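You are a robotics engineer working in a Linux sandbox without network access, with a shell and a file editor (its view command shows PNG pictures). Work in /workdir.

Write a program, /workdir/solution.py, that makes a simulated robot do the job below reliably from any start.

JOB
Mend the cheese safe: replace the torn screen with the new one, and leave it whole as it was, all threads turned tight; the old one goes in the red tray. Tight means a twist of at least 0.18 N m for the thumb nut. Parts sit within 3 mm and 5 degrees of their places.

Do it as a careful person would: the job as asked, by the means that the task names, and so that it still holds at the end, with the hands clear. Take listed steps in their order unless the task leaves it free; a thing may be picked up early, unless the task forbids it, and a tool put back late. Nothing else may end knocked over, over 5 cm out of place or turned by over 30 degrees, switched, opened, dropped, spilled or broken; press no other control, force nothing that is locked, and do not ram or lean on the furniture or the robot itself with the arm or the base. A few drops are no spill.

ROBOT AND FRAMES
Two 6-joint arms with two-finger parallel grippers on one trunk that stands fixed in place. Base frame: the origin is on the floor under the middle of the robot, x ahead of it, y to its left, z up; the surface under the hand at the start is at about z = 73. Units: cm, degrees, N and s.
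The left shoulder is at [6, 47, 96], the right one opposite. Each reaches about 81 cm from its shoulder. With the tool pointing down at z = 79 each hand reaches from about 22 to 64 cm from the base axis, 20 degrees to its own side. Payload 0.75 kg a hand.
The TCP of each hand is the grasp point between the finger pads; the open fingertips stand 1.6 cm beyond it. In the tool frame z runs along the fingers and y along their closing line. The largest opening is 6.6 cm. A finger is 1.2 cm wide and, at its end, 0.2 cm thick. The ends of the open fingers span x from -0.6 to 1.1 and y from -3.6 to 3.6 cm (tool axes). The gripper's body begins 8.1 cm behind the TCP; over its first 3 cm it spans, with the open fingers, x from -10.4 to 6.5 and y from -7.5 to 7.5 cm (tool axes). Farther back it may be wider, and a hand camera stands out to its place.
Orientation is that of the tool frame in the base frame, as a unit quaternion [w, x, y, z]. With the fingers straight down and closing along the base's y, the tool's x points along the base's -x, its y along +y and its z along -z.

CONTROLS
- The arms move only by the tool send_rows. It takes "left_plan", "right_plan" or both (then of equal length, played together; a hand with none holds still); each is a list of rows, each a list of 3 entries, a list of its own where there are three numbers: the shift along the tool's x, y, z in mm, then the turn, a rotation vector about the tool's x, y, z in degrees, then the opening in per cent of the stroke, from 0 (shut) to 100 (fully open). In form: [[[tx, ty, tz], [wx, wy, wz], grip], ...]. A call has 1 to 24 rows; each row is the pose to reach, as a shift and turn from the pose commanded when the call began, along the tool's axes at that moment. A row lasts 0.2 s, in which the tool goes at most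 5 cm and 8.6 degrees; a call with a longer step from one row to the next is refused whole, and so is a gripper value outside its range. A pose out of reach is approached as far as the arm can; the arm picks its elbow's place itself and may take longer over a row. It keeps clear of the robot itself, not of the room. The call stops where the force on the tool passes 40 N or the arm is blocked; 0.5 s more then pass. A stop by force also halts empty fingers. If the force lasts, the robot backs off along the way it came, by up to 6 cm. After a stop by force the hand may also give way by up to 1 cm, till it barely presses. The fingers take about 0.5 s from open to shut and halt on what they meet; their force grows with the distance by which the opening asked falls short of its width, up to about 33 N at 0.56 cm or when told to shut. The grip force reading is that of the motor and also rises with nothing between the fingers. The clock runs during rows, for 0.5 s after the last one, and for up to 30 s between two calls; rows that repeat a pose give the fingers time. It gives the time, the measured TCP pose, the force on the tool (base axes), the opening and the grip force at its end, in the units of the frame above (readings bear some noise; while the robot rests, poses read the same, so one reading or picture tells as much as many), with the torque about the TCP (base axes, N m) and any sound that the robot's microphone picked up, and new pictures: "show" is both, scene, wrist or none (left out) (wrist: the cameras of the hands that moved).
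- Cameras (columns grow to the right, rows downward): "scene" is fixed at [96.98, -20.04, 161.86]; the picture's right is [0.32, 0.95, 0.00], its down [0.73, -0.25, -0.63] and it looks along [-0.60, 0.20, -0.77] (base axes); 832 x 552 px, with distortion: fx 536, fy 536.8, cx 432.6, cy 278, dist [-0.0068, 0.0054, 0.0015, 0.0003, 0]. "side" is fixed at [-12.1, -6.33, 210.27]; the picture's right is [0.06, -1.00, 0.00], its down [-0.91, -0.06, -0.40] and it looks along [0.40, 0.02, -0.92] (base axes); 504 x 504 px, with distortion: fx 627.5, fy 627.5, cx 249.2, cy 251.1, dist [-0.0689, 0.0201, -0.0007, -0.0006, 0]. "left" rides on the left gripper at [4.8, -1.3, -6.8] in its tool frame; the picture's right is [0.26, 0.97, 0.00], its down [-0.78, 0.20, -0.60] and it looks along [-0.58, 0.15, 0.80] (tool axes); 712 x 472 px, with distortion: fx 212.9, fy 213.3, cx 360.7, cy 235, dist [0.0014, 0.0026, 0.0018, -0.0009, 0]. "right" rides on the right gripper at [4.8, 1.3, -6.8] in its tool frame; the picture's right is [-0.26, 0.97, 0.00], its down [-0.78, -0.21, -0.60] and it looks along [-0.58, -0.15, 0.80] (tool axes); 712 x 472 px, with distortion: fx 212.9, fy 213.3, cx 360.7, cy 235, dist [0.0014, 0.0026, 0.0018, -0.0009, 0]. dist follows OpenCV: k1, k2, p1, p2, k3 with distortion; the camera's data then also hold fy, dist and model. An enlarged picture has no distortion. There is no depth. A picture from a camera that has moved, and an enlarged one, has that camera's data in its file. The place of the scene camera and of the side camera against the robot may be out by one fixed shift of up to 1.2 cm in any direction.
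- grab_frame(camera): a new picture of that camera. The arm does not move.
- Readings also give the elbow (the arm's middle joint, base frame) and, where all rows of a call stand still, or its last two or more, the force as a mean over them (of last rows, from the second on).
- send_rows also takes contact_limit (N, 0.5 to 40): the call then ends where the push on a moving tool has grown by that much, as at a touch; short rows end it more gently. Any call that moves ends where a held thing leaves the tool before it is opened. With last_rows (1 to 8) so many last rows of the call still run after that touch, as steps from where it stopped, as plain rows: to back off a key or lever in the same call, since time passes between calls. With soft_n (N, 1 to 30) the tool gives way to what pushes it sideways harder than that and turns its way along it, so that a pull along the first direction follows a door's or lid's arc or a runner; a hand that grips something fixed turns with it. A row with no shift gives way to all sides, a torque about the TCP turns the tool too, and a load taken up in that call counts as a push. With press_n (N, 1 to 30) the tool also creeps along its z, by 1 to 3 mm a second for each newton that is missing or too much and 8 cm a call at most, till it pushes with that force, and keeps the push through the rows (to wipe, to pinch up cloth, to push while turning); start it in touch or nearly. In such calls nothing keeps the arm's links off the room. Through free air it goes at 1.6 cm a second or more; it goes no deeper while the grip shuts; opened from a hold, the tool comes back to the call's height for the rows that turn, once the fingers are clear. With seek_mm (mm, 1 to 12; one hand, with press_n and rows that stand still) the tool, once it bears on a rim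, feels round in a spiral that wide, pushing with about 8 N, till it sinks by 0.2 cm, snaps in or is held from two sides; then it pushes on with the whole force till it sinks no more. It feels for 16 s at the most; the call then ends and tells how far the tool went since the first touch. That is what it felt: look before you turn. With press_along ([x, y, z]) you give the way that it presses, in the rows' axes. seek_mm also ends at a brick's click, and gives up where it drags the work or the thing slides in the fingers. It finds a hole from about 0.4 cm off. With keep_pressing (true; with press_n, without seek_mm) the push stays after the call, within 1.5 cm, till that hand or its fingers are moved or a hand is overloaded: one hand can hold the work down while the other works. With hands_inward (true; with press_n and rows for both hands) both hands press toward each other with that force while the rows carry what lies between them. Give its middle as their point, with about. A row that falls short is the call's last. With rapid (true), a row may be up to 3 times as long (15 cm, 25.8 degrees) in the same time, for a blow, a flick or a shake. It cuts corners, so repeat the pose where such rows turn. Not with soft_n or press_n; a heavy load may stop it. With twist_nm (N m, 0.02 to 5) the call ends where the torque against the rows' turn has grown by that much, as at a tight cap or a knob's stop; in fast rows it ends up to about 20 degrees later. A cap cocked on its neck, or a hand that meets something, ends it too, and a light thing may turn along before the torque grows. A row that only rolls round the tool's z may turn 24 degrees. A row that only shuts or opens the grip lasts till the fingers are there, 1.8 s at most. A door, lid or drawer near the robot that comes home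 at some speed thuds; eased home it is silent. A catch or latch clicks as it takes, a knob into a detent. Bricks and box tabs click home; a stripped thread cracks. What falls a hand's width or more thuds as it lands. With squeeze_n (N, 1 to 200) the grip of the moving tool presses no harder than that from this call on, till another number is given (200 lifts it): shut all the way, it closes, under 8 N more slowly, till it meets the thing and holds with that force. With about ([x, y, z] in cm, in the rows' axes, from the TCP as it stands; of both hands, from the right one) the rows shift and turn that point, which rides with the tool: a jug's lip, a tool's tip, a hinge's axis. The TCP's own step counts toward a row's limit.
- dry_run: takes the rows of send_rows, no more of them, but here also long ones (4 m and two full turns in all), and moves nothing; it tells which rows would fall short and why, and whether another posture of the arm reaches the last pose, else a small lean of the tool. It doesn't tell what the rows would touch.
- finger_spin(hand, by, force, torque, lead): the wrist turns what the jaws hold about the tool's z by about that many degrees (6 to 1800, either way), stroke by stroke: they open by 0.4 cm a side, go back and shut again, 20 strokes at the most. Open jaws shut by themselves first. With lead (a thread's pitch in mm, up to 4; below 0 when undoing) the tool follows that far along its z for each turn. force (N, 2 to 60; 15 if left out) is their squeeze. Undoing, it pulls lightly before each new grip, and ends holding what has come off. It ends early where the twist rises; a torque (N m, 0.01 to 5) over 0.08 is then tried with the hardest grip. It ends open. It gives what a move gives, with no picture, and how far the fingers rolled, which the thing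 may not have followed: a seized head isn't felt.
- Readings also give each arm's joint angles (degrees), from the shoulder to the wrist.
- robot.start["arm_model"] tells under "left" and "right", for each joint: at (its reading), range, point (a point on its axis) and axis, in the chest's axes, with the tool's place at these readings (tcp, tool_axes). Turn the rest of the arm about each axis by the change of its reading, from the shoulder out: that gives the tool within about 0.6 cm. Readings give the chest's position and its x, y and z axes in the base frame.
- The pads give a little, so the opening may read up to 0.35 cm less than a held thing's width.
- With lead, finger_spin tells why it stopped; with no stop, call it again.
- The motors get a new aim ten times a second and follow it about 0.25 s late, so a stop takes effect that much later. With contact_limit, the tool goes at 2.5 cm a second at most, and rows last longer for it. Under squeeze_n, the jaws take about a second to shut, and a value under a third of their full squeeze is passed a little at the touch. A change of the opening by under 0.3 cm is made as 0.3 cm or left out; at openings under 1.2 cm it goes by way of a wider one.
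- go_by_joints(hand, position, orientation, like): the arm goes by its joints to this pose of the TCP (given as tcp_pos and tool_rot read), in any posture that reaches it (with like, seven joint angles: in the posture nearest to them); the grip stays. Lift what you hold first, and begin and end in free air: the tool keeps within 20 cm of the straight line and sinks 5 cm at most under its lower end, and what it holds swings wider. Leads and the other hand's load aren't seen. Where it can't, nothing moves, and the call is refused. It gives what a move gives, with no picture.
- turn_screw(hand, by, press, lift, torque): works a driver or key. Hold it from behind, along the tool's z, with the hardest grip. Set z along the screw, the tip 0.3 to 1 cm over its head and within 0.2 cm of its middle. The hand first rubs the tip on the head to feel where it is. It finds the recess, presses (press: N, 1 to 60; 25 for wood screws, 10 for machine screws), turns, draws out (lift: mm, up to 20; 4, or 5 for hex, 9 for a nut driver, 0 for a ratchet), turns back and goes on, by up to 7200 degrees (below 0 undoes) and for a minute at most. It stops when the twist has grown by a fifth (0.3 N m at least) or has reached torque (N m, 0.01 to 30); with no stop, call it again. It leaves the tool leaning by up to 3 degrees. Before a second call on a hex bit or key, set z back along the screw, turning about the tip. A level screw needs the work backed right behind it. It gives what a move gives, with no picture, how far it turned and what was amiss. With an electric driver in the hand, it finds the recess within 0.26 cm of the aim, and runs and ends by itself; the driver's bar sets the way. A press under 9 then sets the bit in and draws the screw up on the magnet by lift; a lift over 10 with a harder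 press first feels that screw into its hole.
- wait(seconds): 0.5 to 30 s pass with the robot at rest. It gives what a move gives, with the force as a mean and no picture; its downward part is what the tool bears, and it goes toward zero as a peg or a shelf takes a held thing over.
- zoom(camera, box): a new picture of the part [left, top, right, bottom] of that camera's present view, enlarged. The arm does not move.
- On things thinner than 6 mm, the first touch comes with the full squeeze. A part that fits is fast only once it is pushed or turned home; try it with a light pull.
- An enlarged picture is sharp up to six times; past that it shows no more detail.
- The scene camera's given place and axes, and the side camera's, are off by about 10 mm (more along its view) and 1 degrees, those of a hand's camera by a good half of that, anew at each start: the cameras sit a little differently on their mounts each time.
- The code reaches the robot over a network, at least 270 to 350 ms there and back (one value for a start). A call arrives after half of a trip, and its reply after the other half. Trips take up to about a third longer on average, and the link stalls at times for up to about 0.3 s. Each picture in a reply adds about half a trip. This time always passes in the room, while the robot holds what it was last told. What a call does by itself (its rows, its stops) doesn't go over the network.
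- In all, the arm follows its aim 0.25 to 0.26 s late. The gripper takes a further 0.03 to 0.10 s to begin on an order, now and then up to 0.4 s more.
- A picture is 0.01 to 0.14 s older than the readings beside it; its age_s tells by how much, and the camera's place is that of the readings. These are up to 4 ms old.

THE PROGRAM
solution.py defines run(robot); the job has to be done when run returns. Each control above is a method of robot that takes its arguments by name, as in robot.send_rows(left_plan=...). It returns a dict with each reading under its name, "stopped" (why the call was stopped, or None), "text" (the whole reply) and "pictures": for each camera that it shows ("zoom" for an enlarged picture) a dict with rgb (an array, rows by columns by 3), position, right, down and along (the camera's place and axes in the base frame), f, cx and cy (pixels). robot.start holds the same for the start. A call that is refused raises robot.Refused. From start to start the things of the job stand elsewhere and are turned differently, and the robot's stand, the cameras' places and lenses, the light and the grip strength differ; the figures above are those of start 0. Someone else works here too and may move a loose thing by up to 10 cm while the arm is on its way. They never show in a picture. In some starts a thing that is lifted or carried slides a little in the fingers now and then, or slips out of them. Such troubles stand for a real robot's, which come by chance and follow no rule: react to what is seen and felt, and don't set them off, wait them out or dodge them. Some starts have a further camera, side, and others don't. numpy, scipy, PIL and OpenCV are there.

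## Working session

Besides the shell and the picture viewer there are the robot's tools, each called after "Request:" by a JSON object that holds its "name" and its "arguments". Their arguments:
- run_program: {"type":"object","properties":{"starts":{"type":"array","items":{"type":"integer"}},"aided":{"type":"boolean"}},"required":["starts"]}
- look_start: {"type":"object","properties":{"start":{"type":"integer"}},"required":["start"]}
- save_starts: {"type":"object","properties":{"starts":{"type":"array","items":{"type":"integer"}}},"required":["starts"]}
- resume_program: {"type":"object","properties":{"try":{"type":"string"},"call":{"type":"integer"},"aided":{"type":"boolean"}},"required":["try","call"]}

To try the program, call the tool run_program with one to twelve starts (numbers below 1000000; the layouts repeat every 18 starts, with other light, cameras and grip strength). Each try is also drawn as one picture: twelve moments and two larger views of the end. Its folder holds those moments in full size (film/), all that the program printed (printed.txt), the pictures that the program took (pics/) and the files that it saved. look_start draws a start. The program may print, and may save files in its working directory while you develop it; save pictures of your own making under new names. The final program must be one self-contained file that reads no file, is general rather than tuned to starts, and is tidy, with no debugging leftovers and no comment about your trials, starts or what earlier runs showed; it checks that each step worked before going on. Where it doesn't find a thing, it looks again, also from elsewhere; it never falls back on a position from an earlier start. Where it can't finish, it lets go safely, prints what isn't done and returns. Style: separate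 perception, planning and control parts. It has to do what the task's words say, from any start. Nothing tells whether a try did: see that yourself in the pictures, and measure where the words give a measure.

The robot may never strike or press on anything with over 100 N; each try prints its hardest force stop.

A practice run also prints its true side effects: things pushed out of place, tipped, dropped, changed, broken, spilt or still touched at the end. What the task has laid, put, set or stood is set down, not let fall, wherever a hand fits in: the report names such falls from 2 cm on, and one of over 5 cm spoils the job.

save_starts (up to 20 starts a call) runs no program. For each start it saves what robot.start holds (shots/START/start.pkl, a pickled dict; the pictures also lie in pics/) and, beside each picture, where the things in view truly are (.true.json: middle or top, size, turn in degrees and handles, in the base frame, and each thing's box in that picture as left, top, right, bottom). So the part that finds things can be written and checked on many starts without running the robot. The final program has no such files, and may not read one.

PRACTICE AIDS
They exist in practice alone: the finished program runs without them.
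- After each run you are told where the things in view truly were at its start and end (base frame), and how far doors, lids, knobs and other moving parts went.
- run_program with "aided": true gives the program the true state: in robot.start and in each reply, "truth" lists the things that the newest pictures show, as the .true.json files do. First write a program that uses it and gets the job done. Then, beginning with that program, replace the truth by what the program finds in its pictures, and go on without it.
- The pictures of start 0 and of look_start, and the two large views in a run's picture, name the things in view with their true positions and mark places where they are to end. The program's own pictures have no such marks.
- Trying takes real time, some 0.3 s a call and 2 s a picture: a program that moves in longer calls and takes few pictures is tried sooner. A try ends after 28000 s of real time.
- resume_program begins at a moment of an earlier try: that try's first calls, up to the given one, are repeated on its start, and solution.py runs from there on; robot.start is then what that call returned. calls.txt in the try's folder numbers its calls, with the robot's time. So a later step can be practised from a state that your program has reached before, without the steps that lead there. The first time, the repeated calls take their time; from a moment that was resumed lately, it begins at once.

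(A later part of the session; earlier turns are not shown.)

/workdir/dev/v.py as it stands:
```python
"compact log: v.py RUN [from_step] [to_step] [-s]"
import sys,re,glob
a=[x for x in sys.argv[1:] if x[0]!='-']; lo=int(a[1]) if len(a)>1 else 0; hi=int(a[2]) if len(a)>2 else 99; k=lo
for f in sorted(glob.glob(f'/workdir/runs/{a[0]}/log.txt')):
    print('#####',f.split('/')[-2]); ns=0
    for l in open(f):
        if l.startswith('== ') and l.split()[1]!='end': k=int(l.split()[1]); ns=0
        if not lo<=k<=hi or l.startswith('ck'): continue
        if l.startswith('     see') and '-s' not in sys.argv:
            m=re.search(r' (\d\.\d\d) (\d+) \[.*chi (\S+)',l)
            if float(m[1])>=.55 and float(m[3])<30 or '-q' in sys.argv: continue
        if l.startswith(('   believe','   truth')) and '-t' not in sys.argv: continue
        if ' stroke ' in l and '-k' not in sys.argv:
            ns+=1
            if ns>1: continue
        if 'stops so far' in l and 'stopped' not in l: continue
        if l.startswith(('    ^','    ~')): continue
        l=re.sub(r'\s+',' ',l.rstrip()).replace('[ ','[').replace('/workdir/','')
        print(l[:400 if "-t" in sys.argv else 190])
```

Request:
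{"name": "run_program", "arguments": {"starts": [0,6,7,8,9,10,11,12,13,14,15,17], "aided": true}}

```text
start 0: the program ran to its end; ended at 1432 s after 719 calls; force stops 1, the hardest at 58 N; side effects: safe nut is still touched; picture: runs/028_start0/film.png
truly, at the start (base frame, cm): cheese safe middle [45.0, 12.9, 81.8], turned -84.0 degrees; new screen middle [61.1, 23.0, 80.4], turned -96.0 degrees; fly screen middle [45.7, 5.5, 81.6], turned 6.0 degrees; fly screen middle [52.3, 13.6, 81.6], turned -84.0 degrees; fly screen middle [44.2, 20.2, 81.6], turned 6.0 degrees; safe roof middle [45.0, 12.9, 90.2], turned -84.0 degrees; thumb nut middle [36.4, 19.7, 90.0], turned -84.0 degrees; thumb nut middle [53.5, 6.0, 90.0], turned -84.0 degrees; torn screen middle [37.6, 12.1, 81.6], turned -84.0 degrees; scrap tray top [55.4, -27.1, 73.4], turned 88.0 degrees; screen holder middle [61.1, 23.0, 74.5], turned -96.0 degrees; red tray middle [55.4, -27.1, 74.2], turned 88.0 degrees
truly, at the end (base frame, cm): cheese safe middle [43.7, 15.1, 81.8], turned -95.0 degrees; new screen middle [36.4, 15.8, 81.6], turned -95.0 degrees; fly screen middle [43.1, 7.7, 81.6], turned -5.0 degrees; fly screen middle [51.1, 14.4, 81.6], turned -95.0 degrees; fly screen middle [44.4, 22.4, 81.6], turned -5.0 degrees; safe roof middle [43.7, 15.1, 90.2], turned -95.0 degrees; thumb nut middle [36.7, 23.5, 90.0], turned 120.0 degrees; thumb nut middle [27.1, 52.5, 120.2], turned 146.0 degrees; torn screen middle [57.6, -27.2, 73.7], turned 178.0 degrees; scrap tray top [55.8, -27.1, 73.4], turned 88.0 degrees; screen holder middle [61.4, 22.9, 74.5], turned -97.0 degrees; red tray middle [55.8, -27.1, 74.2], turned 88.0 degrees
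FAILED 11 put the first nut back Moved('the safe is not where it was')

start 6: the program ran to its end; ended at 1697 s after 806 calls; force stops 0; side effects: none; picture: runs/028_start6/film.png
truly, at the start (base frame, cm): cheese safe middle [40.5, 6.7, 81.8], turned -81.0 degrees; new screen middle [58.5, 30.3, 80.4], turned -95.0 degrees; fly screen middle [41.7, -0.6, 81.6], turned 9.0 degrees; fly screen middle [47.8, 7.9, 81.6], turned -81.0 degrees; fly screen middle [39.3, 14.0, 81.6], turned 9.0 degrees; safe roof middle [40.5, 6.7, 90.2], turned -81.0 degrees; thumb nut middle [31.6, 13.1, 90.0], turned -81.0 degrees; thumb nut middle [49.4, 0.3, 90.0], turned -81.0 degrees; scrap tray top [57.5, -24.1, 73.4], turned -86.0 degrees; red tray middle [57.5, -24.1, 74.2], turned -86.0 degrees
truly, at the end (base frame, cm): cheese safe middle [46.8, 0.3, 81.8], turned -125.0 degrees; new screen middle [40.7, 4.5, 81.6], turned -125.0 degrees; fly screen middle [42.6, -5.8, 81.6], turned -35.0 degrees; fly screen middle [52.8, -4.0, 81.6], turned -125.0 degrees; fly screen middle [51.0, 6.4, 81.6], turned -35.0 degrees; safe roof middle [46.9, 0.3, 90.2], turned -125.0 degrees; thumb nut middle [52.9, 24.4, 74.3], turned -177.0 degrees; thumb nut middle [50.4, -46.7, 73.8], turned 73.0 degrees; torn screen middle [60.1, -24.1, 73.7], turned -176.0 degrees; scrap tray top [58.6, -23.8, 73.4], turned -86.0 degrees; red tray middle [58.6, -23.8, 74.2], turned -86.0 degrees; screen holder middle [58.7, 30.3, 74.5], turned -95.0 degrees
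FAILED 10 tighten the second nut Stopped('the left arm stopped in row 16 (left hand): the held thing left the tool; the commanded pose is now the measured one')

start 7: the program ran to its end; ended at 1611 s after 721 calls; force stops 0; side effects: none; picture: runs/028_start7/film.png
truly, at the start (base frame, cm): cheese safe middle [42.9, 3.6, 81.8], turned -69.0 degrees; new screen middle [50.7, 31.7, 80.4], turned -74.0 degrees; fly screen middle [45.5, -3.3, 81.6], turned 21.0 degrees; fly screen middle [49.9, 6.2, 81.6], turned -69.0 degrees; fly screen middle [40.3, 10.5, 81.6], turned 21.0 degrees; safe roof middle [42.9, 3.6, 90.2], turned -69.0 degrees; thumb nut middle [33.0, 8.1, 90.0], turned -69.0 degrees; thumb nut middle [52.9, -0.9, 90.0], turned -69.0 degrees; torn screen middle [36.0, 1.0, 81.6], turned -69.0 degrees; scrap tray top [46.3, -22.8, 73.4], turned -103.0 degrees; screen holder middle [50.7, 31.7, 74.5], turned -74.0 degrees; red tray middle [46.3, -22.8, 74.2], turned -103.0 degrees
truly, at the end (base frame, cm): cheese safe middle [44.0, 1.9, 81.8], turned -71.0 degrees; new screen middle [36.9, -0.5, 81.6], turned -71.0 degrees; fly screen middle [46.3, -5.1, 81.6], turned 19.0 degrees; fly screen middle [51.0, 4.2, 81.6], turned -71.0 degrees; fly screen middle [41.5, 8.9, 81.6], turned 19.0 degrees; safe roof middle [43.9, 1.9, 90.2], turned -71.0 degrees; thumb nut middle [34.1, 6.7, 90.0], turned -21.0 degrees; thumb nut middle [53.8, -3.0, 90.0], turned 122.0 degrees; torn screen middle [47.5, -22.8, 73.7], turned 167.0 degrees; scrap tray top [45.8, -22.6, 73.4], turned -102.0 degrees; screen holder middle [50.7, 31.7, 74.5], turned -74.0 degrees; red tray middle [45.8, -22.6, 74.2], turned -102.0 degrees

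start 8: the program ran to its end; ended at 786 s after 396 calls; force stops 0; side effects: safe screen is still touched; picture: runs/028_start8/film.png
truly, at the start (base frame, cm): cheese safe middle [40.0, -1.0, 81.8], turned -115.0 degrees; new screen middle [46.1, 29.5, 80.4], turned -110.0 degrees; fly screen middle [36.8, -7.7, 81.6], turned -25.0 degrees; fly screen middle [46.6, -4.2, 81.6], turned -115.0 degrees; fly screen middle [43.1, 5.6, 81.6], turned -25.0 degrees; safe roof middle [40.0, -1.0, 90.2], turned -115.0 degrees; thumb nut middle [36.3, 9.3, 90.0], turned -115.0 degrees; thumb nut middle [43.6, -11.4, 90.0], turned -115.0 degrees; torn screen middle [33.3, 2.1, 81.6], turned -115.0 degrees; scrap tray top [36.9, -25.9, 73.4], turned -108.0 degrees; red tray middle [36.9, -25.9, 74.2], turned -108.0 degrees; screen holder middle [46.1, 29.5, 74.5], turned -110.0 degrees
truly, at the end (base frame, cm): cheese safe middle [39.4, -1.8, 81.8], turned -122.0 degrees; new screen middle [27.1, 36.9, 104.6], turned -26.0 degrees; fly screen middle [35.5, -8.1, 81.6], turned -31.0 degrees; fly screen middle [45.7, -5.7, 81.6], turned -121.0 degrees; fly screen middle [43.2, 4.5, 81.6], turned -32.0 degrees; safe roof middle [63.6, -41.3, 75.0], turned -166.0 degrees; thumb nut middle [50.5, 48.6, 73.8], turned 168.0 degrees; thumb nut middle [49.7, -51.4, 73.8], turned 69.0 degrees; torn screen middle [37.2, -23.4, 73.7], turned -108.0 degrees; scrap tray top [37.4, -25.3, 73.4], turned -108.0 degrees; red tray middle [37.4, -25.3, 74.2], turned -108.0 degrees; screen holder middle [46.0, 29.6, 74.5], turned -110.0 degrees
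FAILED 7 put in the new screen Trouble('there is no clear way for the left arm')

start 9: the program ran to its end; ended at 1258 s after 606 calls; force stops 0; side effects: none; picture: runs/028_start9/film.png
truly, at the start (base frame, cm): cheese safe middle [34.1, -3.8, 81.8], turned -80.0 degrees; new screen middle [49.1, 26.8, 80.4], turned -85.0 degrees; fly screen middle [35.4, -11.0, 81.6], turned 10.0 degrees; fly screen middle [41.3, -2.5, 81.6], turned -80.0 degrees; fly screen middle [32.8, 3.5, 81.6], turned 10.0 degrees; safe roof middle [34.1, -3.8, 90.2], turned -80.0 degrees; thumb nut middle [25.1, 2.5, 90.0], turned -80.0 degrees; thumb nut middle [43.1, -10.0, 90.0], turned -80.0 degrees; scrap tray top [35.7, -29.1, 73.4], turned -100.0 degrees; red tray middle [35.7, -29.1, 74.2], turned -100.0 degrees
truly, at the end (base frame, cm): cheese safe middle [34.5, -3.2, 81.8], turned -89.0 degrees; new screen middle [27.1, -3.3, 81.6], turned -89.0 degrees; fly screen middle [34.6, -10.6, 81.6], turned 1.0 degrees; fly screen middle [41.9, -3.1, 81.6], turned -89.0 degrees; fly screen middle [34.4, 4.2, 81.6], turned 1.0 degrees; safe roof middle [34.6, -3.3, 90.2], turned -89.0 degrees; thumb nut middle [26.7, 4.4, 90.0], turned 60.0 degrees; thumb nut middle [42.3, -10.9, 90.0], turned 111.0 degrees; torn screen middle [36.1, -27.5, 73.7], turned -99.0 degrees; scrap tray top [35.9, -28.6, 73.4], turned -99.0 degrees; red tray middle [35.9, -28.6, 74.2], turned -99.0 degrees; screen holder middle [48.9, 26.9, 74.5], turned -85.0 degrees

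start 10: the program ran to its end; ended at 1213 s after 576 calls; force stops 0; side effects: none; picture: runs/028_start10/film.png
truly, at the start (base frame, cm): cheese safe middle [41.8, 6.5, 81.8], turned -125.0 degrees; new screen middle [52.7, 31.2, 80.4], turned -57.0 degrees; fly screen middle [37.6, 0.4, 81.6], turned -35.0 degrees; fly screen middle [47.9, 2.3, 81.6], turned -125.0 degrees; fly screen middle [46.1, 12.6, 81.6], turned -35.0 degrees; safe roof middle [41.8, 6.5, 90.2], turned -125.0 degrees; thumb nut middle [39.9, 17.3, 90.0], turned -125.0 degrees; thumb nut middle [43.8, -4.3, 90.0], turned -125.0 degrees; torn screen middle [35.8, 10.7, 81.6], turned -125.0 degrees; scrap tray top [54.5, -22.3, 73.4], turned -68.0 degrees
truly, at the end (base frame, cm): cheese safe middle [41.6, 6.7, 81.8], turned -126.0 degrees; new screen middle [25.6, 15.8, 73.3], turned 6.0 degrees; fly screen middle [37.3, 0.7, 81.6], turned -36.0 degrees; fly screen middle [47.6, 2.4, 81.6], turned -126.0 degrees; fly screen middle [45.9, 12.7, 81.6], turned -36.0 degrees; safe roof middle [39.1, 51.2, 75.0], turned -75.0 degrees; thumb nut middle [53.4, 55.4, 73.8], turned 168.0 degrees; thumb nut middle [49.3, -42.6, 73.8], turned 82.0 degrees; torn screen middle [53.6, -19.8, 73.7], turned -68.0 degrees; scrap tray top [54.4, -21.4, 73.4], turned -68.0 degrees; screen holder middle [52.6, 31.2, 74.5], turned -57.0 degrees; red tray middle [54.4, -21.4, 74.2], turned -68.0 degrees
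FAILED 7 put in the new screen Stopped('the left arm stopped in row 9 (left hand): the held thing left the tool; the commanded pose is now the measured one')

start 11: the program ran to its end; ended at 1232 s after 617 calls; force stops 2, the hardest at 40 N; side effects: safe nut is still touched; picture: runs/028_start11/film.png
truly, at the start (base frame, cm): cheese safe middle [40.9, 3.5, 81.8], turned -114.0 degrees; new screen middle [48.1, 31.0, 80.4], turned -95.0 degrees; fly screen middle [37.8, -3.3, 81.6], turned -24.0 degrees; fly screen middle [47.6, 0.4, 81.6], turned -114.0 degrees; fly screen middle [43.9, 10.2, 81.6], turned -24.0 degrees; safe roof middle [40.9, 3.5, 90.2], turned -114.0 degrees; thumb nut middle [37.0, 13.7, 90.0], turned -114.0 degrees; thumb nut middle [44.7, -6.8, 90.0], turned -114.0 degrees; torn screen middle [34.1, 6.5, 81.6], turned -114.0 degrees; scrap tray top [40.4, -23.4, 73.4], turned -89.0 degrees; red tray middle [40.4, -23.4, 74.2], turned -89.0 degrees
truly, at the end (base frame, cm): cheese safe middle [41.2, 3.2, 81.8], turned -106.0 degrees; new screen middle [34.1, 5.2, 81.6], turned -106.0 degrees; fly screen middle [39.2, -4.0, 81.6], turned -16.0 degrees; fly screen middle [48.4, 1.2, 81.6], turned -106.0 degrees; fly screen middle [43.3, 10.3, 81.6], turned -16.0 degrees; safe roof middle [41.3, 3.2, 90.2], turned -106.0 degrees; thumb nut middle [54.0, 21.0, 92.8], turned 166.0 degrees; thumb nut middle [49.8, -49.1, 73.8], turned 74.0 degrees; torn screen middle [43.3, -23.6, 73.7], turned -180.0 degrees; scrap tray top [41.4, -23.1, 73.4], turned -90.0 degrees; screen holder middle [42.9, 20.8, 74.5], turned -107.0 degrees; red tray middle [41.4, -23.1, 74.2], turned -90.0 degrees
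FAILED 9 put the second nut back Moved('the safe is not where it was')

start 12: the program ran to its end; ended at 1262 s after 628 calls; force stops 0; side effects: none; picture: runs/028_start12/film.png
truly, at the start (base frame, cm): cheese safe middle [33.2, 11.8, 81.8], turned -40.0 degrees; new screen middle [38.4, 32.1, 80.4], turned -55.0 degrees; fly screen middle [38.9, 7.0, 81.6], turned 50.0 degrees; fly screen middle [38.0, 17.4, 81.6], turned -40.0 degrees; safe roof middle [33.2, 11.8, 90.2], turned -40.0 degrees; thumb nut middle [22.3, 10.9, 90.0], turned -40.0 degrees; thumb nut middle [44.2, 12.6, 90.0], turned -40.0 degrees; torn screen middle [28.4, 6.1, 81.6], turned -40.0 degrees; scrap tray top [67.0, -16.8, 73.4], turned -49.0 degrees; screen holder middle [38.4, 32.1, 74.5], turned -55.0 degrees
truly, at the end (base frame, cm): cheese safe middle [33.0, 12.2, 81.8], turned -43.0 degrees; new screen middle [28.0, 6.7, 81.6], turned -43.0 degrees; fly screen middle [38.4, 7.2, 81.6], turned 47.0 degrees; fly screen middle [38.1, 17.6, 81.6], turned -43.0 degrees; fly screen middle [27.5, 17.2, 81.6], turned 47.0 degrees; safe roof middle [32.9, 12.2, 90.2], turned -43.0 degrees; thumb nut middle [22.1, 11.8, 90.0], turned 131.0 degrees; thumb nut middle [44.0, 12.6, 90.0], turned 128.0 degrees; torn screen middle [68.1, -15.2, 73.7], turned -139.0 degrees; scrap tray top [67.2, -16.9, 73.4], turned -49.0 degrees; screen holder middle [38.3, 32.1, 74.5], turned -55.0 degrees

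start 13: the program ran to its end; ended at 1433 s after 650 calls; force stops 0; side effects: none; picture: runs/028_start13/film.png
truly, at the start (base frame, cm): cheese safe middle [42.1, 2.7, 81.8], turned -77.0 degrees; new screen middle [47.4, 26.5, 80.4], turned -97.0 degrees; fly screen middle [43.8, -4.5, 81.6], turned 13.0 degrees; fly screen middle [49.3, 4.5, 81.6], turned -77.0 degrees; fly screen middle [40.4, 9.9, 81.6], turned 13.0 degrees; safe roof middle [42.1, 2.7, 90.2], turned -77.0 degrees; thumb nut middle [32.8, 8.5, 90.0], turned -77.0 degrees; thumb nut middle [51.5, -3.0, 90.0], turned -77.0 degrees; torn screen middle [34.9, 1.0, 81.6], turned -77.0 degrees; scrap tray top [41.8, -23.9, 73.4], turned -112.0 degrees; red tray middle [41.8, -23.9, 74.2], turned -112.0 degrees; screen holder middle [47.4, 26.5, 74.5], turned -97.0 degrees
truly, at the end (base frame, cm): cheese safe middle [42.7, 2.8, 81.8], turned -80.0 degrees; new screen middle [35.4, 1.5, 81.6], turned -80.0 degrees; fly screen middle [43.9, -4.5, 81.6], turned 10.0 degrees; fly screen middle [50.0, 4.0, 81.6], turned -80.0 degrees; fly screen middle [41.4, 10.1, 81.6], turned 10.0 degrees; safe roof middle [42.6, 2.8, 90.2], turned -80.0 degrees; thumb nut middle [33.7, 9.1, 90.0], turned 139.0 degrees; thumb nut middle [51.6, -3.6, 90.0], turned 102.0 degrees; torn screen middle [42.0, -22.5, 73.7], turned -112.0 degrees; scrap tray top [42.2, -23.3, 73.4], turned -112.0 degrees; red tray middle [42.2, -23.3, 74.2], turned -112.0 degrees; screen holder middle [47.6, 26.5, 74.5], turned -97.0 degrees

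start 14: the program ran to its end; ended at 734 s after 336 calls; force stops 0; side effects: safe nut on the floor; picture: runs/028_start14/film.png
truly, at the start (base frame, cm): cheese safe middle [39.7, 8.4, 81.8], turned -36.0 degrees; new screen middle [28.4, 30.8, 80.4], turned -37.0 degrees; fly screen middle [45.7, 4.0, 81.6], turned 54.0 degrees; fly screen middle [44.0, 14.3, 81.6], turned -36.0 degrees; fly screen middle [33.7, 12.7, 81.6], turned 54.0 degrees; safe roof middle [39.7, 8.4, 90.2], turned -36.0 degrees; thumb nut middle [28.8, 6.7, 90.0], turned -36.0 degrees; thumb nut middle [50.5, 10.0, 90.0], turned -36.0 degrees; torn screen middle [35.3, 2.4, 81.6], turned -36.0 degrees; scrap tray top [64.8, -14.4, 73.4], turned -43.0 degrees; screen holder middle [28.4, 30.8, 74.5], turned -37.0 degrees; red tray middle [64.8, -14.4, 74.2], turned -43.0 degrees
truly, at the end (base frame, cm): cheese safe middle [39.6, 9.0, 81.8], turned -37.0 degrees; new screen middle [28.4, 30.8, 80.4], turned -37.0 degrees; fly screen middle [45.6, 4.6, 81.6], turned 53.0 degrees; fly screen middle [44.1, 14.9, 81.6], turned -37.0 degrees; fly screen middle [33.7, 13.4, 81.6], turned 53.0 degrees; safe roof middle [39.6, 9.0, 90.2], turned -37.0 degrees; thumb nut middle [39.6, 75.4, 73.8], turned -180.0 degrees; torn screen middle [35.2, 3.0, 81.6], turned -37.0 degrees; scrap tray top [64.8, -14.4, 73.4], turned -43.0 degrees; screen holder middle [28.4, 30.8, 74.5], turned -37.0 degrees
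FAILED 3 take off the second nut Trouble('the second nut was not found')

start 15: the program ran to its end; ended at 1177 s after 594 calls; force stops 0; side effects: none; picture: runs/028_start15/film.png
truly, at the start (base frame, cm): cheese safe middle [43.1, 0.8, 81.8], turned -117.0 degrees; new screen middle [52.3, 30.4, 80.4], turned -76.0 degrees; fly screen middle [39.8, -5.8, 81.6], turned -27.0 degrees; fly screen middle [49.7, -2.6, 81.6], turned -117.0 degrees; fly screen middle [46.5, 7.4, 81.6], turned -27.0 degrees; safe roof middle [43.1, 0.8, 90.2], turned -117.0 degrees; thumb nut middle [39.8, 11.2, 90.0], turned -117.0 degrees; thumb nut middle [46.5, -9.6, 90.0], turned -117.0 degrees; torn screen middle [36.6, 4.2, 81.6], turned -117.0 degrees; scrap tray top [56.2, -24.7, 73.4], turned -80.0 degrees; screen holder middle [52.3, 30.4, 74.5], turned -76.0 degrees; red tray middle [56.2, -24.7, 74.2], turned -80.0 degrees
truly, at the end (base frame, cm): cheese safe middle [42.9, 1.0, 81.8], turned -120.0 degrees; new screen middle [36.6, 4.8, 81.6], turned -120.0 degrees; fly screen middle [39.2, -5.3, 81.6], turned -31.0 degrees; fly screen middle [49.3, -2.7, 81.6], turned -120.0 degrees; fly screen middle [46.7, 7.4, 81.6], turned -30.0 degrees; safe roof middle [43.0, 1.1, 90.2], turned -120.0 degrees; thumb nut middle [40.2, 11.7, 90.0], turned 94.0 degrees; thumb nut middle [45.7, -9.6, 90.0], turned 82.0 degrees; torn screen middle [58.6, -24.6, 73.7], turned -170.0 degrees; scrap tray top [56.9, -24.9, 73.4], turned -80.0 degrees; screen holder middle [52.3, 30.4, 74.5], turned -76.0 degrees

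start 17: the program ran to its end; ended at 1626 s after 715 calls; force stops 0; side effects: none; picture: runs/028_start17/film.png
truly, at the start (base frame, cm): cheese safe middle [41.4, 2.9, 81.8], turned -81.0 degrees; new screen middle [58.4, 5.9, 80.4], turned -93.0 degrees; fly screen middle [42.6, -4.4, 81.6], turned 9.0 degrees; fly screen middle [48.8, 4.1, 81.6], turned -81.0 degrees; safe roof middle [41.4, 2.9, 90.2], turned -81.0 degrees; thumb nut middle [32.6, 9.4, 90.0], turned -81.0 degrees; thumb nut middle [50.3, -3.5, 90.0], turned -81.0 degrees; torn screen middle [34.1, 1.8, 81.6], turned -81.0 degrees; scrap tray top [48.0, -38.8, 73.4], turned 128.0 degrees
truly, at the end (base frame, cm): cheese safe middle [42.3, 3.2, 81.8], turned -84.0 degrees; new screen middle [34.9, 2.4, 81.6], turned -84.0 degrees; fly screen middle [43.1, -4.2, 81.6], turned 6.0 degrees; fly screen middle [49.7, 4.0, 81.6], turned -84.0 degrees; fly screen middle [41.4, 10.6, 81.6], turned 6.0 degrees; safe roof middle [42.2, 3.3, 90.2], turned -84.0 degrees; thumb nut middle [33.7, 10.1, 90.0], turned 113.0 degrees; thumb nut middle [50.8, -3.7, 90.0], turned 61.0 degrees; torn screen middle [52.2, -36.4, 75.2], turned -141.0 degrees; scrap tray top [47.4, -39.3, 73.4], turned 129.0 degrees; red tray middle [47.4, -39.3, 74.2], turned 129.0 degrees
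```

```bash
cd /workdir; ls runs | tail -14; for s in 0 11; do python dev/v.py 028_start$s 9 13 -q | grep -v " stroke \|grasp\|felt" | cut -c1-170 | head -60; done
```

```text
026_start7
027_start7
028_start0
028_start10
028_start11
028_start12
028_start13
028_start14
028_start15
028_start17
028_start6
028_start7
028_start8
028_start9
##### 028_start0
== 9 put the second nut back n495 t1006.5 real 2140
n495 t1006.5 take second nut left 1.92 0
n527 t1054.6 ends [0.19 0.03 -0.94] {} visionerr [0.07 -0.13 -0.14]
== 10 tighten the second nut n530 t1058.9 real 2217
n530 t1058.9 plan left 0 -191.35 108.65
 !! call 581 send_rows {'stopped': 'stopped in row 8 (left hand): the torque grew by the amount asked; the commanded pose is now the measured one'}
n592 t1197.8 nip second nut -0.01 0.18 [0.11 -0.1 0.12 0.24 0.17 0.18 -0.02]
n602 t1210.9 nip second nut -0.02 0.18 [0.2 0.09 0.15 0.11 0.21 0.04]
== 11 put the first nut back n609 t1225.2 real 2591
n609 t1225.2 take first nut left 1.66 24
n635 t1262.6 ends [0.5 -0.44 -0.09] {} visionerr [0.13 -0.05 -0.09]
 !! call 636 send_rows {'stopped': 'stopped in row 8 (left hand): it sank and bears again, or is held from two sides; the commanded pose is now the measured one', 'the le
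n637 t1270.6 ends [0.7 -0.5 -0.41] {'seek_mm': 4} visionerr [0.14 -0.15 -0.1 ]
 !! call 645 send_rows {'stopped': 'stopped in row 8 (left hand): the force on the tool passed its limit at 58 N (the readings are from after the stop); the commanded pos
n645 t1286.2 SETBACK Stopped('the left arm stopped in row 8 (left hand): the force on the tool passed its limit at 58 N (the readings are from after the stop); the comman
n653 t1296.8 SETBACK Moved('the safe is not where it was')
n670 t1332.6 found safe [43.71 14.98 72.97 0. 0. -4.78]
n676 t1341.8 SETBACK Moved('the safe is not where it was')
n690 t1372.7 found safe [43.7 14.97 72.97 0. 0. -4.76]
n696 t1384.4 SETBACK Moved('the safe is not where it was')
n711 t1418.0 found safe [43.7 14.97 72.98 0. 0. -4.76]
n717 t1426.7 SETBACK Moved('the safe is not where it was')
Traceback (most recent call last):
 File "dev/harness.py", line 105, in play
 try: job.attempt(step,*args) if hasattr(job,'attempt') else step(*args)
 ~~~~~~~~~~~^^^^^^^^^^^^
 File "src/i_job.py", line 37, in attempt
 return step(*args)
 File "src/i_job.py", line 253, in put_on
 self.fit_nut(side, nut, shift(z=STUD_TOP - ROOF_TOP - THREAD) @ seat)
 File "src/h_crew.py", line 253, in fit_nut
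 self.present(side, nut, mouth)
 File "src/h_crew.py", line 201, in present
 self.watch(side, name)
 File "src/h_crew.py", line 174, in watch
 self.confirm(picture, "safe")
 File "src/h_crew.py", line 112, in confirm
 raise Moved(root)
core.Moved: the safe is not where it was

##### 028_start11
== 9 put the second nut back n496 t990.8 real 1876
n496 t990.8 take second nut left 40.9 0
n524 t1033.4 ends [0.7 -0.31 -0.17] {} visionerr [0.05 -0.11 -0.17]
 !! call 525 send_rows {'stopped': 'stopped in row 8 (left hand): it sank and bears again, or is held from two sides; the commanded pose is now the measured one', 'the le
n526 t1050.5 ends [1.26 -0.02 -1.26] {'seek_mm': 4} visionerr [0. -0.11 -0.15]
n535 t1064.3 ends [0.76 -0.33 -0.06] {} visionerr [-0.01 -0.18 -0.07]
 !! call 536 send_rows {'stopped': 'stopped in row 8 (left hand): it sank and bears again, or is held from two sides; the commanded pose is now the measured one', 'the le
n537 t1079.5 ends [1.09 0.41 -0.84] {'seek_mm': 4} visionerr [0.03 -0.25 -0.08]
n540 t1085.6 SETBACK Moved('the safe is not where it was')
n554 t1113.4 found safe [41.98 4.31 72.86 0. 0. -22.25]
n560 t1123.0 SETBACK Moved('the safe is not where it was')
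n575 t1150.6 found safe [42. 4.33 72.86 0. 0. -22.27]
n580 t1162.9 SETBACK Moved('the safe is not where it was')
n597 t1189.6 found safe [42.03 4.34 72.86 0. 0. -22.28]
 !! call 605 send_rows {'stopped': 'stopped in row 24 (left hand): the force on the tool passed its limit at 40 N (the readings are from after the stop); the commanded po
n605 t1208.4 SETBACK Stopped('the left arm stopped in row 24 (left hand): the force on the tool passed its limit at 40 N (the readings are from after the stop); the comma
 !! call 608 send_rows {'stopped': 'stopped in row 3 (left hand): the force on the tool passed its limit at 40 N (the readings are from after the stop); the commanded pos
n615 t1227.5 SETBACK Moved('the safe is not where it was')
Traceback (most recent call last):
 File "dev/harness.py", line 105, in play
 try: job.attempt(step,*args) if hasattr(job,'attempt') else step(*args)
 ~~~~~~~~~~~^^^^^^^^^^^^
 File "src/i_job.py", line 37, in attempt
 return step(*args)
 File "src/i_job.py", line 253, in put_on
 self.fit_nut(side, nut, shift(z=STUD_TOP - ROOF_TOP - THREAD) @ seat)
 File "src/h_crew.py", line 253, in fit_nut
 self.present(side, nut, mouth)
 File "src/h_crew.py", line 201, in present
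 self.watch(side, name)
 File "src/h_crew.py", line 174, in watch
 self.confirm(picture, "safe")
 File "src/h_crew.py", line 112, in confirm
 raise Moved(root)
core.Moved: the safe is not where it was
```

```bash
cd /workdir; grep -h "ends\|nip" runs/028_start*/log.txt | grep "{\|nip" | sed 's/  */ /g' | cut -c1-140; for s in 0 6 7 9 11 12 13 15 17; do echo -n "$s: "; grep -h " take .* nut" runs/028_start$s/log.txt | cut -d' ' -f4- | tr '\n' ';'; echo; done
```

```text
n527 t1054.6 ends [ 0.19 0.03 -0.94] {} visionerr [ 0.07 -0.13 -0.14]
n592 t1197.8 nip second nut -0.01 0.18 [ 0.11 -0.1 0.12 0.24 0.17 0.18 -0.02]
n602 t1210.9 nip second nut -0.02 0.18 [0.2 0.09 0.15 0.11 0.21 0.04]
n635 t1262.6 ends [ 0.5 -0.44 -0.09] {} visionerr [ 0.13 -0.05 -0.09]
n637 t1270.6 ends [ 0.7 -0.5 -0.41] {'seek_mm': 4} visionerr [ 0.14 -0.15 -0.1 ]
n524 t1033.4 ends [ 0.7 -0.31 -0.17] {} visionerr [ 0.05 -0.11 -0.17]
n526 t1050.5 ends [ 1.26 -0.02 -1.26] {'seek_mm': 4} visionerr [ 0. -0.11 -0.15]
n535 t1064.3 ends [ 0.76 -0.33 -0.06] {} visionerr [-0.01 -0.18 -0.07]
n537 t1079.5 ends [ 1.09 0.41 -0.84] {'seek_mm': 4} visionerr [ 0.03 -0.25 -0.08]
n435 t842.2 ends [ 0. -0.16 -0.91] {} visionerr [ 0.16 0.01 -0.11]
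n513 t1025.0 nip second nut -0.02 0.17 [0.18 0.14 0.14 0.21 0.34 0.38]
n518 t1031.8 nip second nut -0.03 0.17 [0.35 0.28]
n551 t1085.3 ends [ 0.08 -0.07 -0.87] {} visionerr [ 0.03 -0.06 -0.07]
n613 t1233.9 nip first nut -0.07 0.14 [0.11 0.03 0.22 0.28 0.38 0.35]
n621 t1244.8 nip first nut -0.08 0.14 [0.22 0.22 0.15 0.03]
n439 t907.9 ends [ 0.19 -0.35 -0.1 ] {} visionerr [ 0.24 -0.11 -0.1 ]
n441 t915.5 ends [ 0.18 -0.16 -0.9 ] {'seek_mm': 4} visionerr [ 0.1 -0.11 -0.1 ]
n504 t1054.0 nip second nut -0.03 0.14 [0.03 0.13 0.17 0.21 0.3 0.22 0.14]
n515 t1068.2 nip second nut -0.05 0.14 [0.18 0.1 0.07 0.07 0.29 0.23 0.31]
n551 t1124.6 ends [ 0.51 0.26 -0.02] {} visionerr [ 0.08 -0.07 -0.02]
n553 t1131.9 ends [ 0.16 -0.06 -0.8 ] {'seek_mm': 4} visionerr [ 0.15 -0.1 -0.1 ]
n637 t1408.6 nip first nut -0.03 0.0 [0.46 0.3 ]
n643 t1416.8 nip first nut -0.03 0.0 [0.28 0.24 0.5 ]
n420 t810.4 ends [-0.01 -0.08 -0.83] {} visionerr [-0.01 0. -0.03]
n474 t940.9 nip second nut -0.0 0.15 [ 0.22 -0.01]
n483 t952.1 nip second nut -0.0 0.15 [0.18 0.17 0.08 0.16 0.36 0.37]
n520 t1007.7 ends [ 0.03 -0.07 -0.13] {} visionerr [-0.05 -0.1 -0.03]
n522 t1011.1 ends [ 0. -0.07 -0.91] {'seek_mm': 4} visionerr [-0.05 -0.09 -0.11]
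n579 t1150.5 nip first nut -0.03 0.14 [0.25 0.29 0.25 0.12]
n586 t1159.5 nip first nut -0.03 0.14 [0.25 0.34 0.31]
n512 t1112.2 ends [-0.05 -0.11 -0.16] {} visionerr [ 0.2 -0.19 -0.16]
n514 t1120.3 ends [ 0.2 -0.28 -0.96] {'seek_mm': 4} visionerr [ 0.26 -0.24 -0.16]
n571 t1267.9 nip second nut -0.05 0.19 [0.14 0.08 0.16 0.2 0.29 0.36]
n576 t1274.9 nip second nut -0.04 0.19 [0.3 0.3]
n616 t1338.0 ends [ 0.47 0.16 -0.04] {} visionerr [ 0.01 -0.09 -0.04]
n618 t1345.2 ends [ 0.04 -0.06 -0.87] {'seek_mm': 4} visionerr [-0.03 -0.07 -0.07]
n703 t1600.9 nip first nut 0.0 -0.05 [0.15 0.41 0.25]
n709 t1609.2 nip first nut -0.0 -0.05 [0.18 0.34 0.13]
n435 t904.5 ends [ 0.32 -0.62 -0.23] {} visionerr [ 0.07 0.05 -0.13]
n437 t919.0 ends [ 0.28 -0.67 -0.59] {'seek_mm': 4} visionerr [ 0.17 0.09 -0.17]
n447 t933.3 ends [ 0.35 -0.71 0. ] {} visionerr [0.13 0.06 0. ]
n449 t939.5 ends [ 0.47 -0.84 -0.6 ] {'seek_mm': 4} visionerr [ 0.12 0.07 -0. ]
n459 t953.1 ends [ 0.25 -0.33 0.5 ] {} visionerr [ 0.33 -0.33 -0.21]
n461 t966.5 ends [ 0.27 -0.24 0.3 ] {'seek_mm': 4} visionerr [ 0.32 -0.33 -0.31]
n550 t1131.1 ends [1.45 0.39 0.16] {} visionerr [ 0.39 -0.73 -0.14]
n552 t1135.0 ends [ 1.86 0.66 -1.06] {'seek_mm': 4} visionerr [ 0.36 -0.71 -0.16]
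n566 t1159.2 ends [-0.44 -0.97 -0.35] {} visionerr [ 0.18 -0.69 -0.25]
n568 t1177.7 ends [-0.92 0.24 -1.19] {'seek_mm': 4} visionerr [ 0.09 -0.69 -0.19]
n578 t1191.5 ends [ 0.69 -0.05 -0.23] {} visionerr [ 0.04 -0.66 -0.23]
n580 t1200.7 ends [ 1.02 0.03 -0.77] {'seek_mm': 4} visionerr [ 0.08 -0.75 -0.27]
n591 t1214.8 ends [ 0.68 -0.08 -0.25] {} visionerr [ 0.11 -0.67 -0.25]
n593 t1231.7 ends [ 0.59 0.41 -0.98] {'seek_mm': 4} visionerr [ 0.06 -0.86 -0.28]
n614 t1255.1 ends [ 0.27 -0.16 -0.39] {} visionerr [ 0.29 -1.01 -0.29]
n616 t1268.0 ends [-0.19 -0.15 -0.22] {'seek_mm': 4} visionerr [ 0.12 -0.49 -0.03]
n626 t1281.8 ends [ 0.82 -0.16 -0.46] {} visionerr [ 0.28 -0.4 -0.46]
n638 t1297.1 ends [ 0.2 -0.03 -0.31] {} visionerr [ 0.18 -0.27 -0.41]
n640 t1305.2 ends [ 0.36 0.11 -0.66] {'seek_mm': 4} visionerr [ 0.27 -0.52 -0.56]
n486 t1043.0 ends [ 0.19 -0.62 -0.22] {} visionerr [ 0.1 -0.13 -0.22]
n488 t1051.3 ends [ 0.13 -0.12 -0.97] {'seek_mm': 4} visionerr [ 0.05 -0.16 -0.17]
n549 t1202.2 nip second nut -0.02 0.13 [0.15 0.04 0.23 0.19 0.22 0.28 0.31 0.23 0.33]
n557 t1213.0 nip second nut -0.02 0.13 [0.17 0.34 0.36]
n592 t1271.8 ends [0.57 0.19 0.03] {} visionerr [0.09 0.05 0.03]
n594 t1276.5 ends [ 0.98 0.26 -0.47] {'seek_mm': 4} visionerr [0.14 0.04 0.03]
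n605 t1291.3 ends [-0.02 -0.04 -0.78] {} visionerr [0.1 0.07 0.02]
n706 t1582.3 nip first nut -0.02 -0.02 [0.18 0.29 0.39]
n713 t1592.1 nip first nut -0.03 -0.02 [0.26 0.25 0.37 0.4 ]
n412 t826.0 ends [-0.04 0.06 -0.87] {} visionerr [-0.09 -0.02 -0.07]
n467 t972.4 nip second nut -0.02 0.15 [0.13 0.12 0.13 0.18 0.24 0.28 0.05]
n481 t990.9 nip second nut -0.04 0.15 [0.18 0.18 0.08 0.12 0.18 0.25 0.3 0.27 0.29]
n515 t1046.4 ends [0.14 0.11 0.01] {} visionerr [-0.11 0.1 0.01]
n517 t1064.0 ends [ 0.15 0.22 -0.03] {'seek_mm': 4} visionerr [-0.12 0.11 -0.03]
n528 t1077.7 ends [ 0.44 0.3 -0.03] {} visionerr [-0.19 0. -0.03]
n530 t1086.1 ends [ 0.94 0.83 -0.68] {'seek_mm': 4} visionerr [-0.01 0.05 -0.08]
n539 t1098.2 ends [-0.09 0.11 -0.86] {} visionerr [-0.07 0.14 -0.06]
n590 t1229.8 nip first nut -0.01 0.12 [0.23 0.29 0.32]
n598 t1239.9 nip first nut -0.02 0.12 [0.08 0.28 0.29]
0: off the first nut n66 t125.7 real 146;off the second nut n222 t466.0 real 1138;second nut left 1.92 0;first nut left 1.66 24;
6: off the first nut n66 t122.1 real 159;off the second nut n154 t373.3 real 853;second nut left -26.5 0;
7: off the first nut n66 t124.0 real 154;off the second nut n177 t408.3 real 974;second nut left -31.04 0;first nut right -47.21 30;
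9: off the first nut n66 t120.5 real 144;off the second nut n122 t259.9 real 492;second nut left 2.79 0;first nut right -5.89 0;
11: off the first nut n66 t118.1 real 155;off the second nut n125 t258.8 real 522;second nut left 40.9 0;
12: off the first nut n66 t122.5 real 165;off the second nut n126 t266.7 real 529;second nut left -11.32 0;first nut left -7.59 0;
13: off the first nut n66 t119.4 real 156;off the second nut n157 t370.5 real 858;second nut left 7.79 0;first nut right -49.83 24;
15: off the first nut n66 t118.0 real 157;off the second nut n130 t265.7 real 546;second nut left 7.72 0;first nut right -5.03 0;
17: off the first nut n68 t127.8 real 153;off the second nut n153 t378.4 real 842;second nut left 10.51 0;first nut right 60.99 18;
```

```bash
cd /workdir; for s in 6; do python dev/v.py 028_start$s 7 13 -q | grep -v "grasp\|felt" | cut -c1-170 | grep -v "^ File\|^ ~\|^ return\|^ self" | head -90; done
```

```text
##### 028_start6
== 7 put in the new screen n281 t635.5 real 1377
n281 t635.5 hold left 14.0 2.7 [-0. -0. 12.52 -127.28 -127.28 -0. ]
n313 t682.3 ends [0.14 0.07 0.57 0.12 0.03 1.62] visionerr [0.03 0.06 0.02]
n316 t689.3 ends [0.24 0.36 0.09 0.26 0.32 1.22] visionerr [-0.01 0.13 0.08]
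n319 t696.2 ends [0.02 0.18 -0.02 -0.08 0.14 1.01] visionerr [-0.02 0.16 0.12]
n322 t703.2 ends [0.01 0.12 -0.37 0.05 0.08 0.65] visionerr [-0.06 0.12 0.08]
n325 t710.1 ends [0.01 0.23 -0.86 0.09 0.17 0.4 ] visionerr [-0.06 0.2 0.09]
n328 t717.0 ends [0.01 0.22 -0.84 0.08 0.19 0.07] visionerr [0.02 0.15 0.05]
n331 t724.0 ends [-0.1 0.22 -0.87 0.09 0.21 -0.38] visionerr [-0.02 0.23 0.02]
n334 t727.9 pushed 9.21 [0.01 0.17 9.07 0.46 0.52 -0.05] [0.4 -0.6 3.7]
n337 t731.8 pushed 6.04 [0.05 0.16 5.87 0.4 0.03 -0.14] [0.1 -1.4 3.7]
n340 t735.7 pushed 2.87 [0.06 0.16 2.76 0.19 -0.09 -0.1 ] [0.6 -0.5 4.9]
n343 t739.7 pushed -0.3 [0.06 0.19 0.04 0.32 0.04 -0.15] [2.4 -0.8 11.3]
n346 t744.5 seated [0.03 -0.01 0.23 0. 0. -0. ]
== 8 put the roof back n346 t744.5 real 1574
n346 t744.5 take roof left 2.98 0
n381 t807.9 ends [0.24 0.2 0.37 0.18 0.19 1.41] visionerr [-0.01 -0.02 0.09]
n384 t814.8 ends [0.04 -0.14 0.29 0.13 -0.02 1.35] visionerr [0.02 -0.1 0.12]
n387 t821.8 ends [0.03 -0.14 0.1 0.04 -0.1 0.98] visionerr [-0.01 -0.07 0.04]
n390 t828.7 ends [0.16 0.08 -0.15 0.06 0. 0.65] visionerr [0.03 -0. 0.05]
n393 t835.5 ends [0.16 0.05 -0.62 0.15 0.08 0.49] visionerr [0.05 0.05 0.13]
n396 t842.4 ends [0.05 0.07 -0.62 -0.07 -0.03 0.23] visionerr [0.13 0.07 0.1 ]
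n399 t849.3 ends [0.13 0.03 -0.54 0.08 -0.01 -0.12] visionerr [0.07 0.05 0.07]
n402 t856.3 ends [0.12 0.01 -0.66 0.02 -0.09 -0.48] visionerr [0.06 0.08 0.03]
n405 t860.1 pushed -0.3 [0.08 0.01 0.05 0.07 -0.01 -0.11] [-0.1 0.6 7.2]
n408 t864.4 seated [0.03 0.01 0.02 0.04 -0.16 -0.03]
== 9 put the second nut back n408 t864.4 real 1767
n408 t864.4 take second nut left -26.5 0
n435 t904.5 ends [0.32 -0.62 -0.23] {} visionerr [0.07 0.05 -0.13]
 !! call 436 send_rows {'stopped': 'stopped in row 8 (left hand): it sank and bears again, or is held from two sides; the commanded pose is now the measured one', 'the le
n437 t919.0 ends [0.28 -0.67 -0.59] {'seek_mm': 4} visionerr [0.17 0.09 -0.17]
n447 t933.3 ends [0.35 -0.71 0. ] {} visionerr [0.13 0.06 0. ]
 !! call 448 send_rows {'stopped': 'stopped in row 8 (left hand): it sank and bears again, or is held from two sides; the commanded pose is now the measured one', 'the le
n449 t939.5 ends [0.47 -0.84 -0.6 ] {'seek_mm': 4} visionerr [0.12 0.07 -0. ]
n459 t953.1 ends [0.25 -0.33 0.5 ] {} visionerr [0.33 -0.33 -0.21]
n461 t966.5 ends [0.27 -0.24 0.3 ] {'seek_mm': 4} visionerr [0.32 -0.33 -0.31]
n476 t987.7 SETBACK Moved('the safe is not where it was')
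n491 t1010.2 found safe [40.79 5.94 72.83 0. 0. 12.54]
n497 t1016.4 SETBACK Moved('the safe is not where it was')
n513 t1050.7 found safe [40.81 5.91 72.84 0. 0. 12.57]
n517 t1057.1 SETBACK Moved('the safe is not where it was')
n531 t1085.6 found safe [44.02 -1.46 72.83 0. 0. -20.92]
n550 t1131.1 ends [1.45 0.39 0.16] {} visionerr [0.39 -0.73 -0.14]
 !! call 551 send_rows {'stopped': 'stopped in row 8 (left hand): it sank and bears again, or is held from two sides; the commanded pose is now the measured one', 'the le
n552 t1135.0 ends [1.86 0.66 -1.06] {'seek_mm': 4} visionerr [0.36 -0.71 -0.16]
n566 t1159.2 ends [-0.44 -0.97 -0.35] {} visionerr [0.18 -0.69 -0.25]
 !! call 567 send_rows {'the left tool went since the first touch': [0.3, 1.23, -0.49]}
n568 t1177.7 ends [-0.92 0.24 -1.19] {'seek_mm': 4} visionerr [0.09 -0.69 -0.19]
n578 t1191.5 ends [0.69 -0.05 -0.23] {} visionerr [0.04 -0.66 -0.23]
 !! call 579 send_rows {'stopped': 'stopped in row 8 (left hand): it sank and bears again, or is held from two sides; the commanded pose is now the measured one', 'the le
n580 t1200.7 ends [1.02 0.03 -0.77] {'seek_mm': 4} visionerr [0.08 -0.75 -0.27]
n591 t1214.8 ends [0.68 -0.08 -0.25] {} visionerr [0.11 -0.67 -0.25]
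 !! call 592 send_rows {'stopped': 'stopped in row 8 (left hand): it sank and bears again, or is held from two sides; the commanded pose is now the measured one', 'the le
n593 t1231.7 ends [0.59 0.41 -0.98] {'seek_mm': 4} visionerr [0.06 -0.86 -0.28]
n594 t1234.7 SETBACK Trouble('the second nut would not go on its stud')
n614 t1255.1 ends [0.27 -0.16 -0.39] {} visionerr [0.29 -1.01 -0.29]
 !! call 615 send_rows {'stopped': 'stopped in row 8 (left hand): it sank and bears again, or is held from two sides; the commanded pose is now the measured one', 'the le
n616 t1268.0 ends [-0.19 -0.15 -0.22] {'seek_mm': 4} visionerr [0.12 -0.49 -0.03]
n626 t1281.8 ends [0.82 -0.16 -0.46] {} visionerr [0.28 -0.4 -0.46]
n638 t1297.1 ends [0.2 -0.03 -0.31] {} visionerr [0.18 -0.27 -0.41]
 !! call 639 send_rows {'stopped': 'stopped in row 8 (left hand): it sank and bears again, or is held from two sides; the commanded pose is now the measured one', 'the le
n640 t1305.2 ends [0.36 0.11 -0.66] {'seek_mm': 4} visionerr [0.27 -0.52 -0.56]
 !! call 641 send_rows {'heard': 'thud'}
== 10 tighten the second nut n643 t1310.1 real 2614
n643 t1310.1 plan left 0 -195.04 104.96
n660 t1346.2 stroke second nut 0.6 [0.17 0.04 -0. ] 0.13 [-2.5 2.2 4.1] 0.51
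 !! call 688 send_rows {'stopped': 'stopped in row 7 (left hand): the held thing left the tool; the commanded pose is now the measured one'}
n688 t1422.3 SETBACK Stopped('the left arm stopped in row 7 (left hand): the held thing left the tool; the commanded pose is now the measured one')
n692 t1428.5 plan left 0 -194.76 105.24
 !! call 710 send_rows {'stopped': 'stopped in row 8 (left hand): the held thing left the tool; the commanded pose is now the measured one'}
n710 t1463.0 SETBACK Stopped('the left arm stopped in row 8 (left hand): the held thing left the tool; the commanded pose is now the measured one')
n714 t1469.1 plan left 0 -194.51 105.49
 !! call 733 send_rows {'stopped': 'stopped in row 7 (left hand): the held thing left the tool; the commanded pose is now the measured one'}
n733 t1515.4 SETBACK Stopped('the left arm stopped in row 7 (left hand): the held thing left the tool; the commanded pose is now the measured one')
n737 t1521.5 plan left 0 -193.79 106.21
 !! call 769 send_rows {'stopped': 'stopped in row 12 (left hand): the held thing left the tool; the commanded pose is now the measured one'}
n769 t1593.5 SETBACK Stopped('the left arm stopped in row 12 (left hand): the held thing left the tool; the commanded pose is now the measured one')
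n773 t1599.6 plan left 0 -192.99 107.01
 !! call 802 send_rows {'stopped': 'stopped in row 16 (left hand): the held thing left the tool; the commanded pose is now the measured one'}
n802 t1690.7 SETBACK Stopped('the left arm stopped in row 16 (left hand): the held thing left the tool; the commanded pose is now the measured one')
Traceback (most recent call last):
core.Stopped: the left arm stopped in row 16 (left hand): the held thing left the tool; the commanded pose is now the measured one
```

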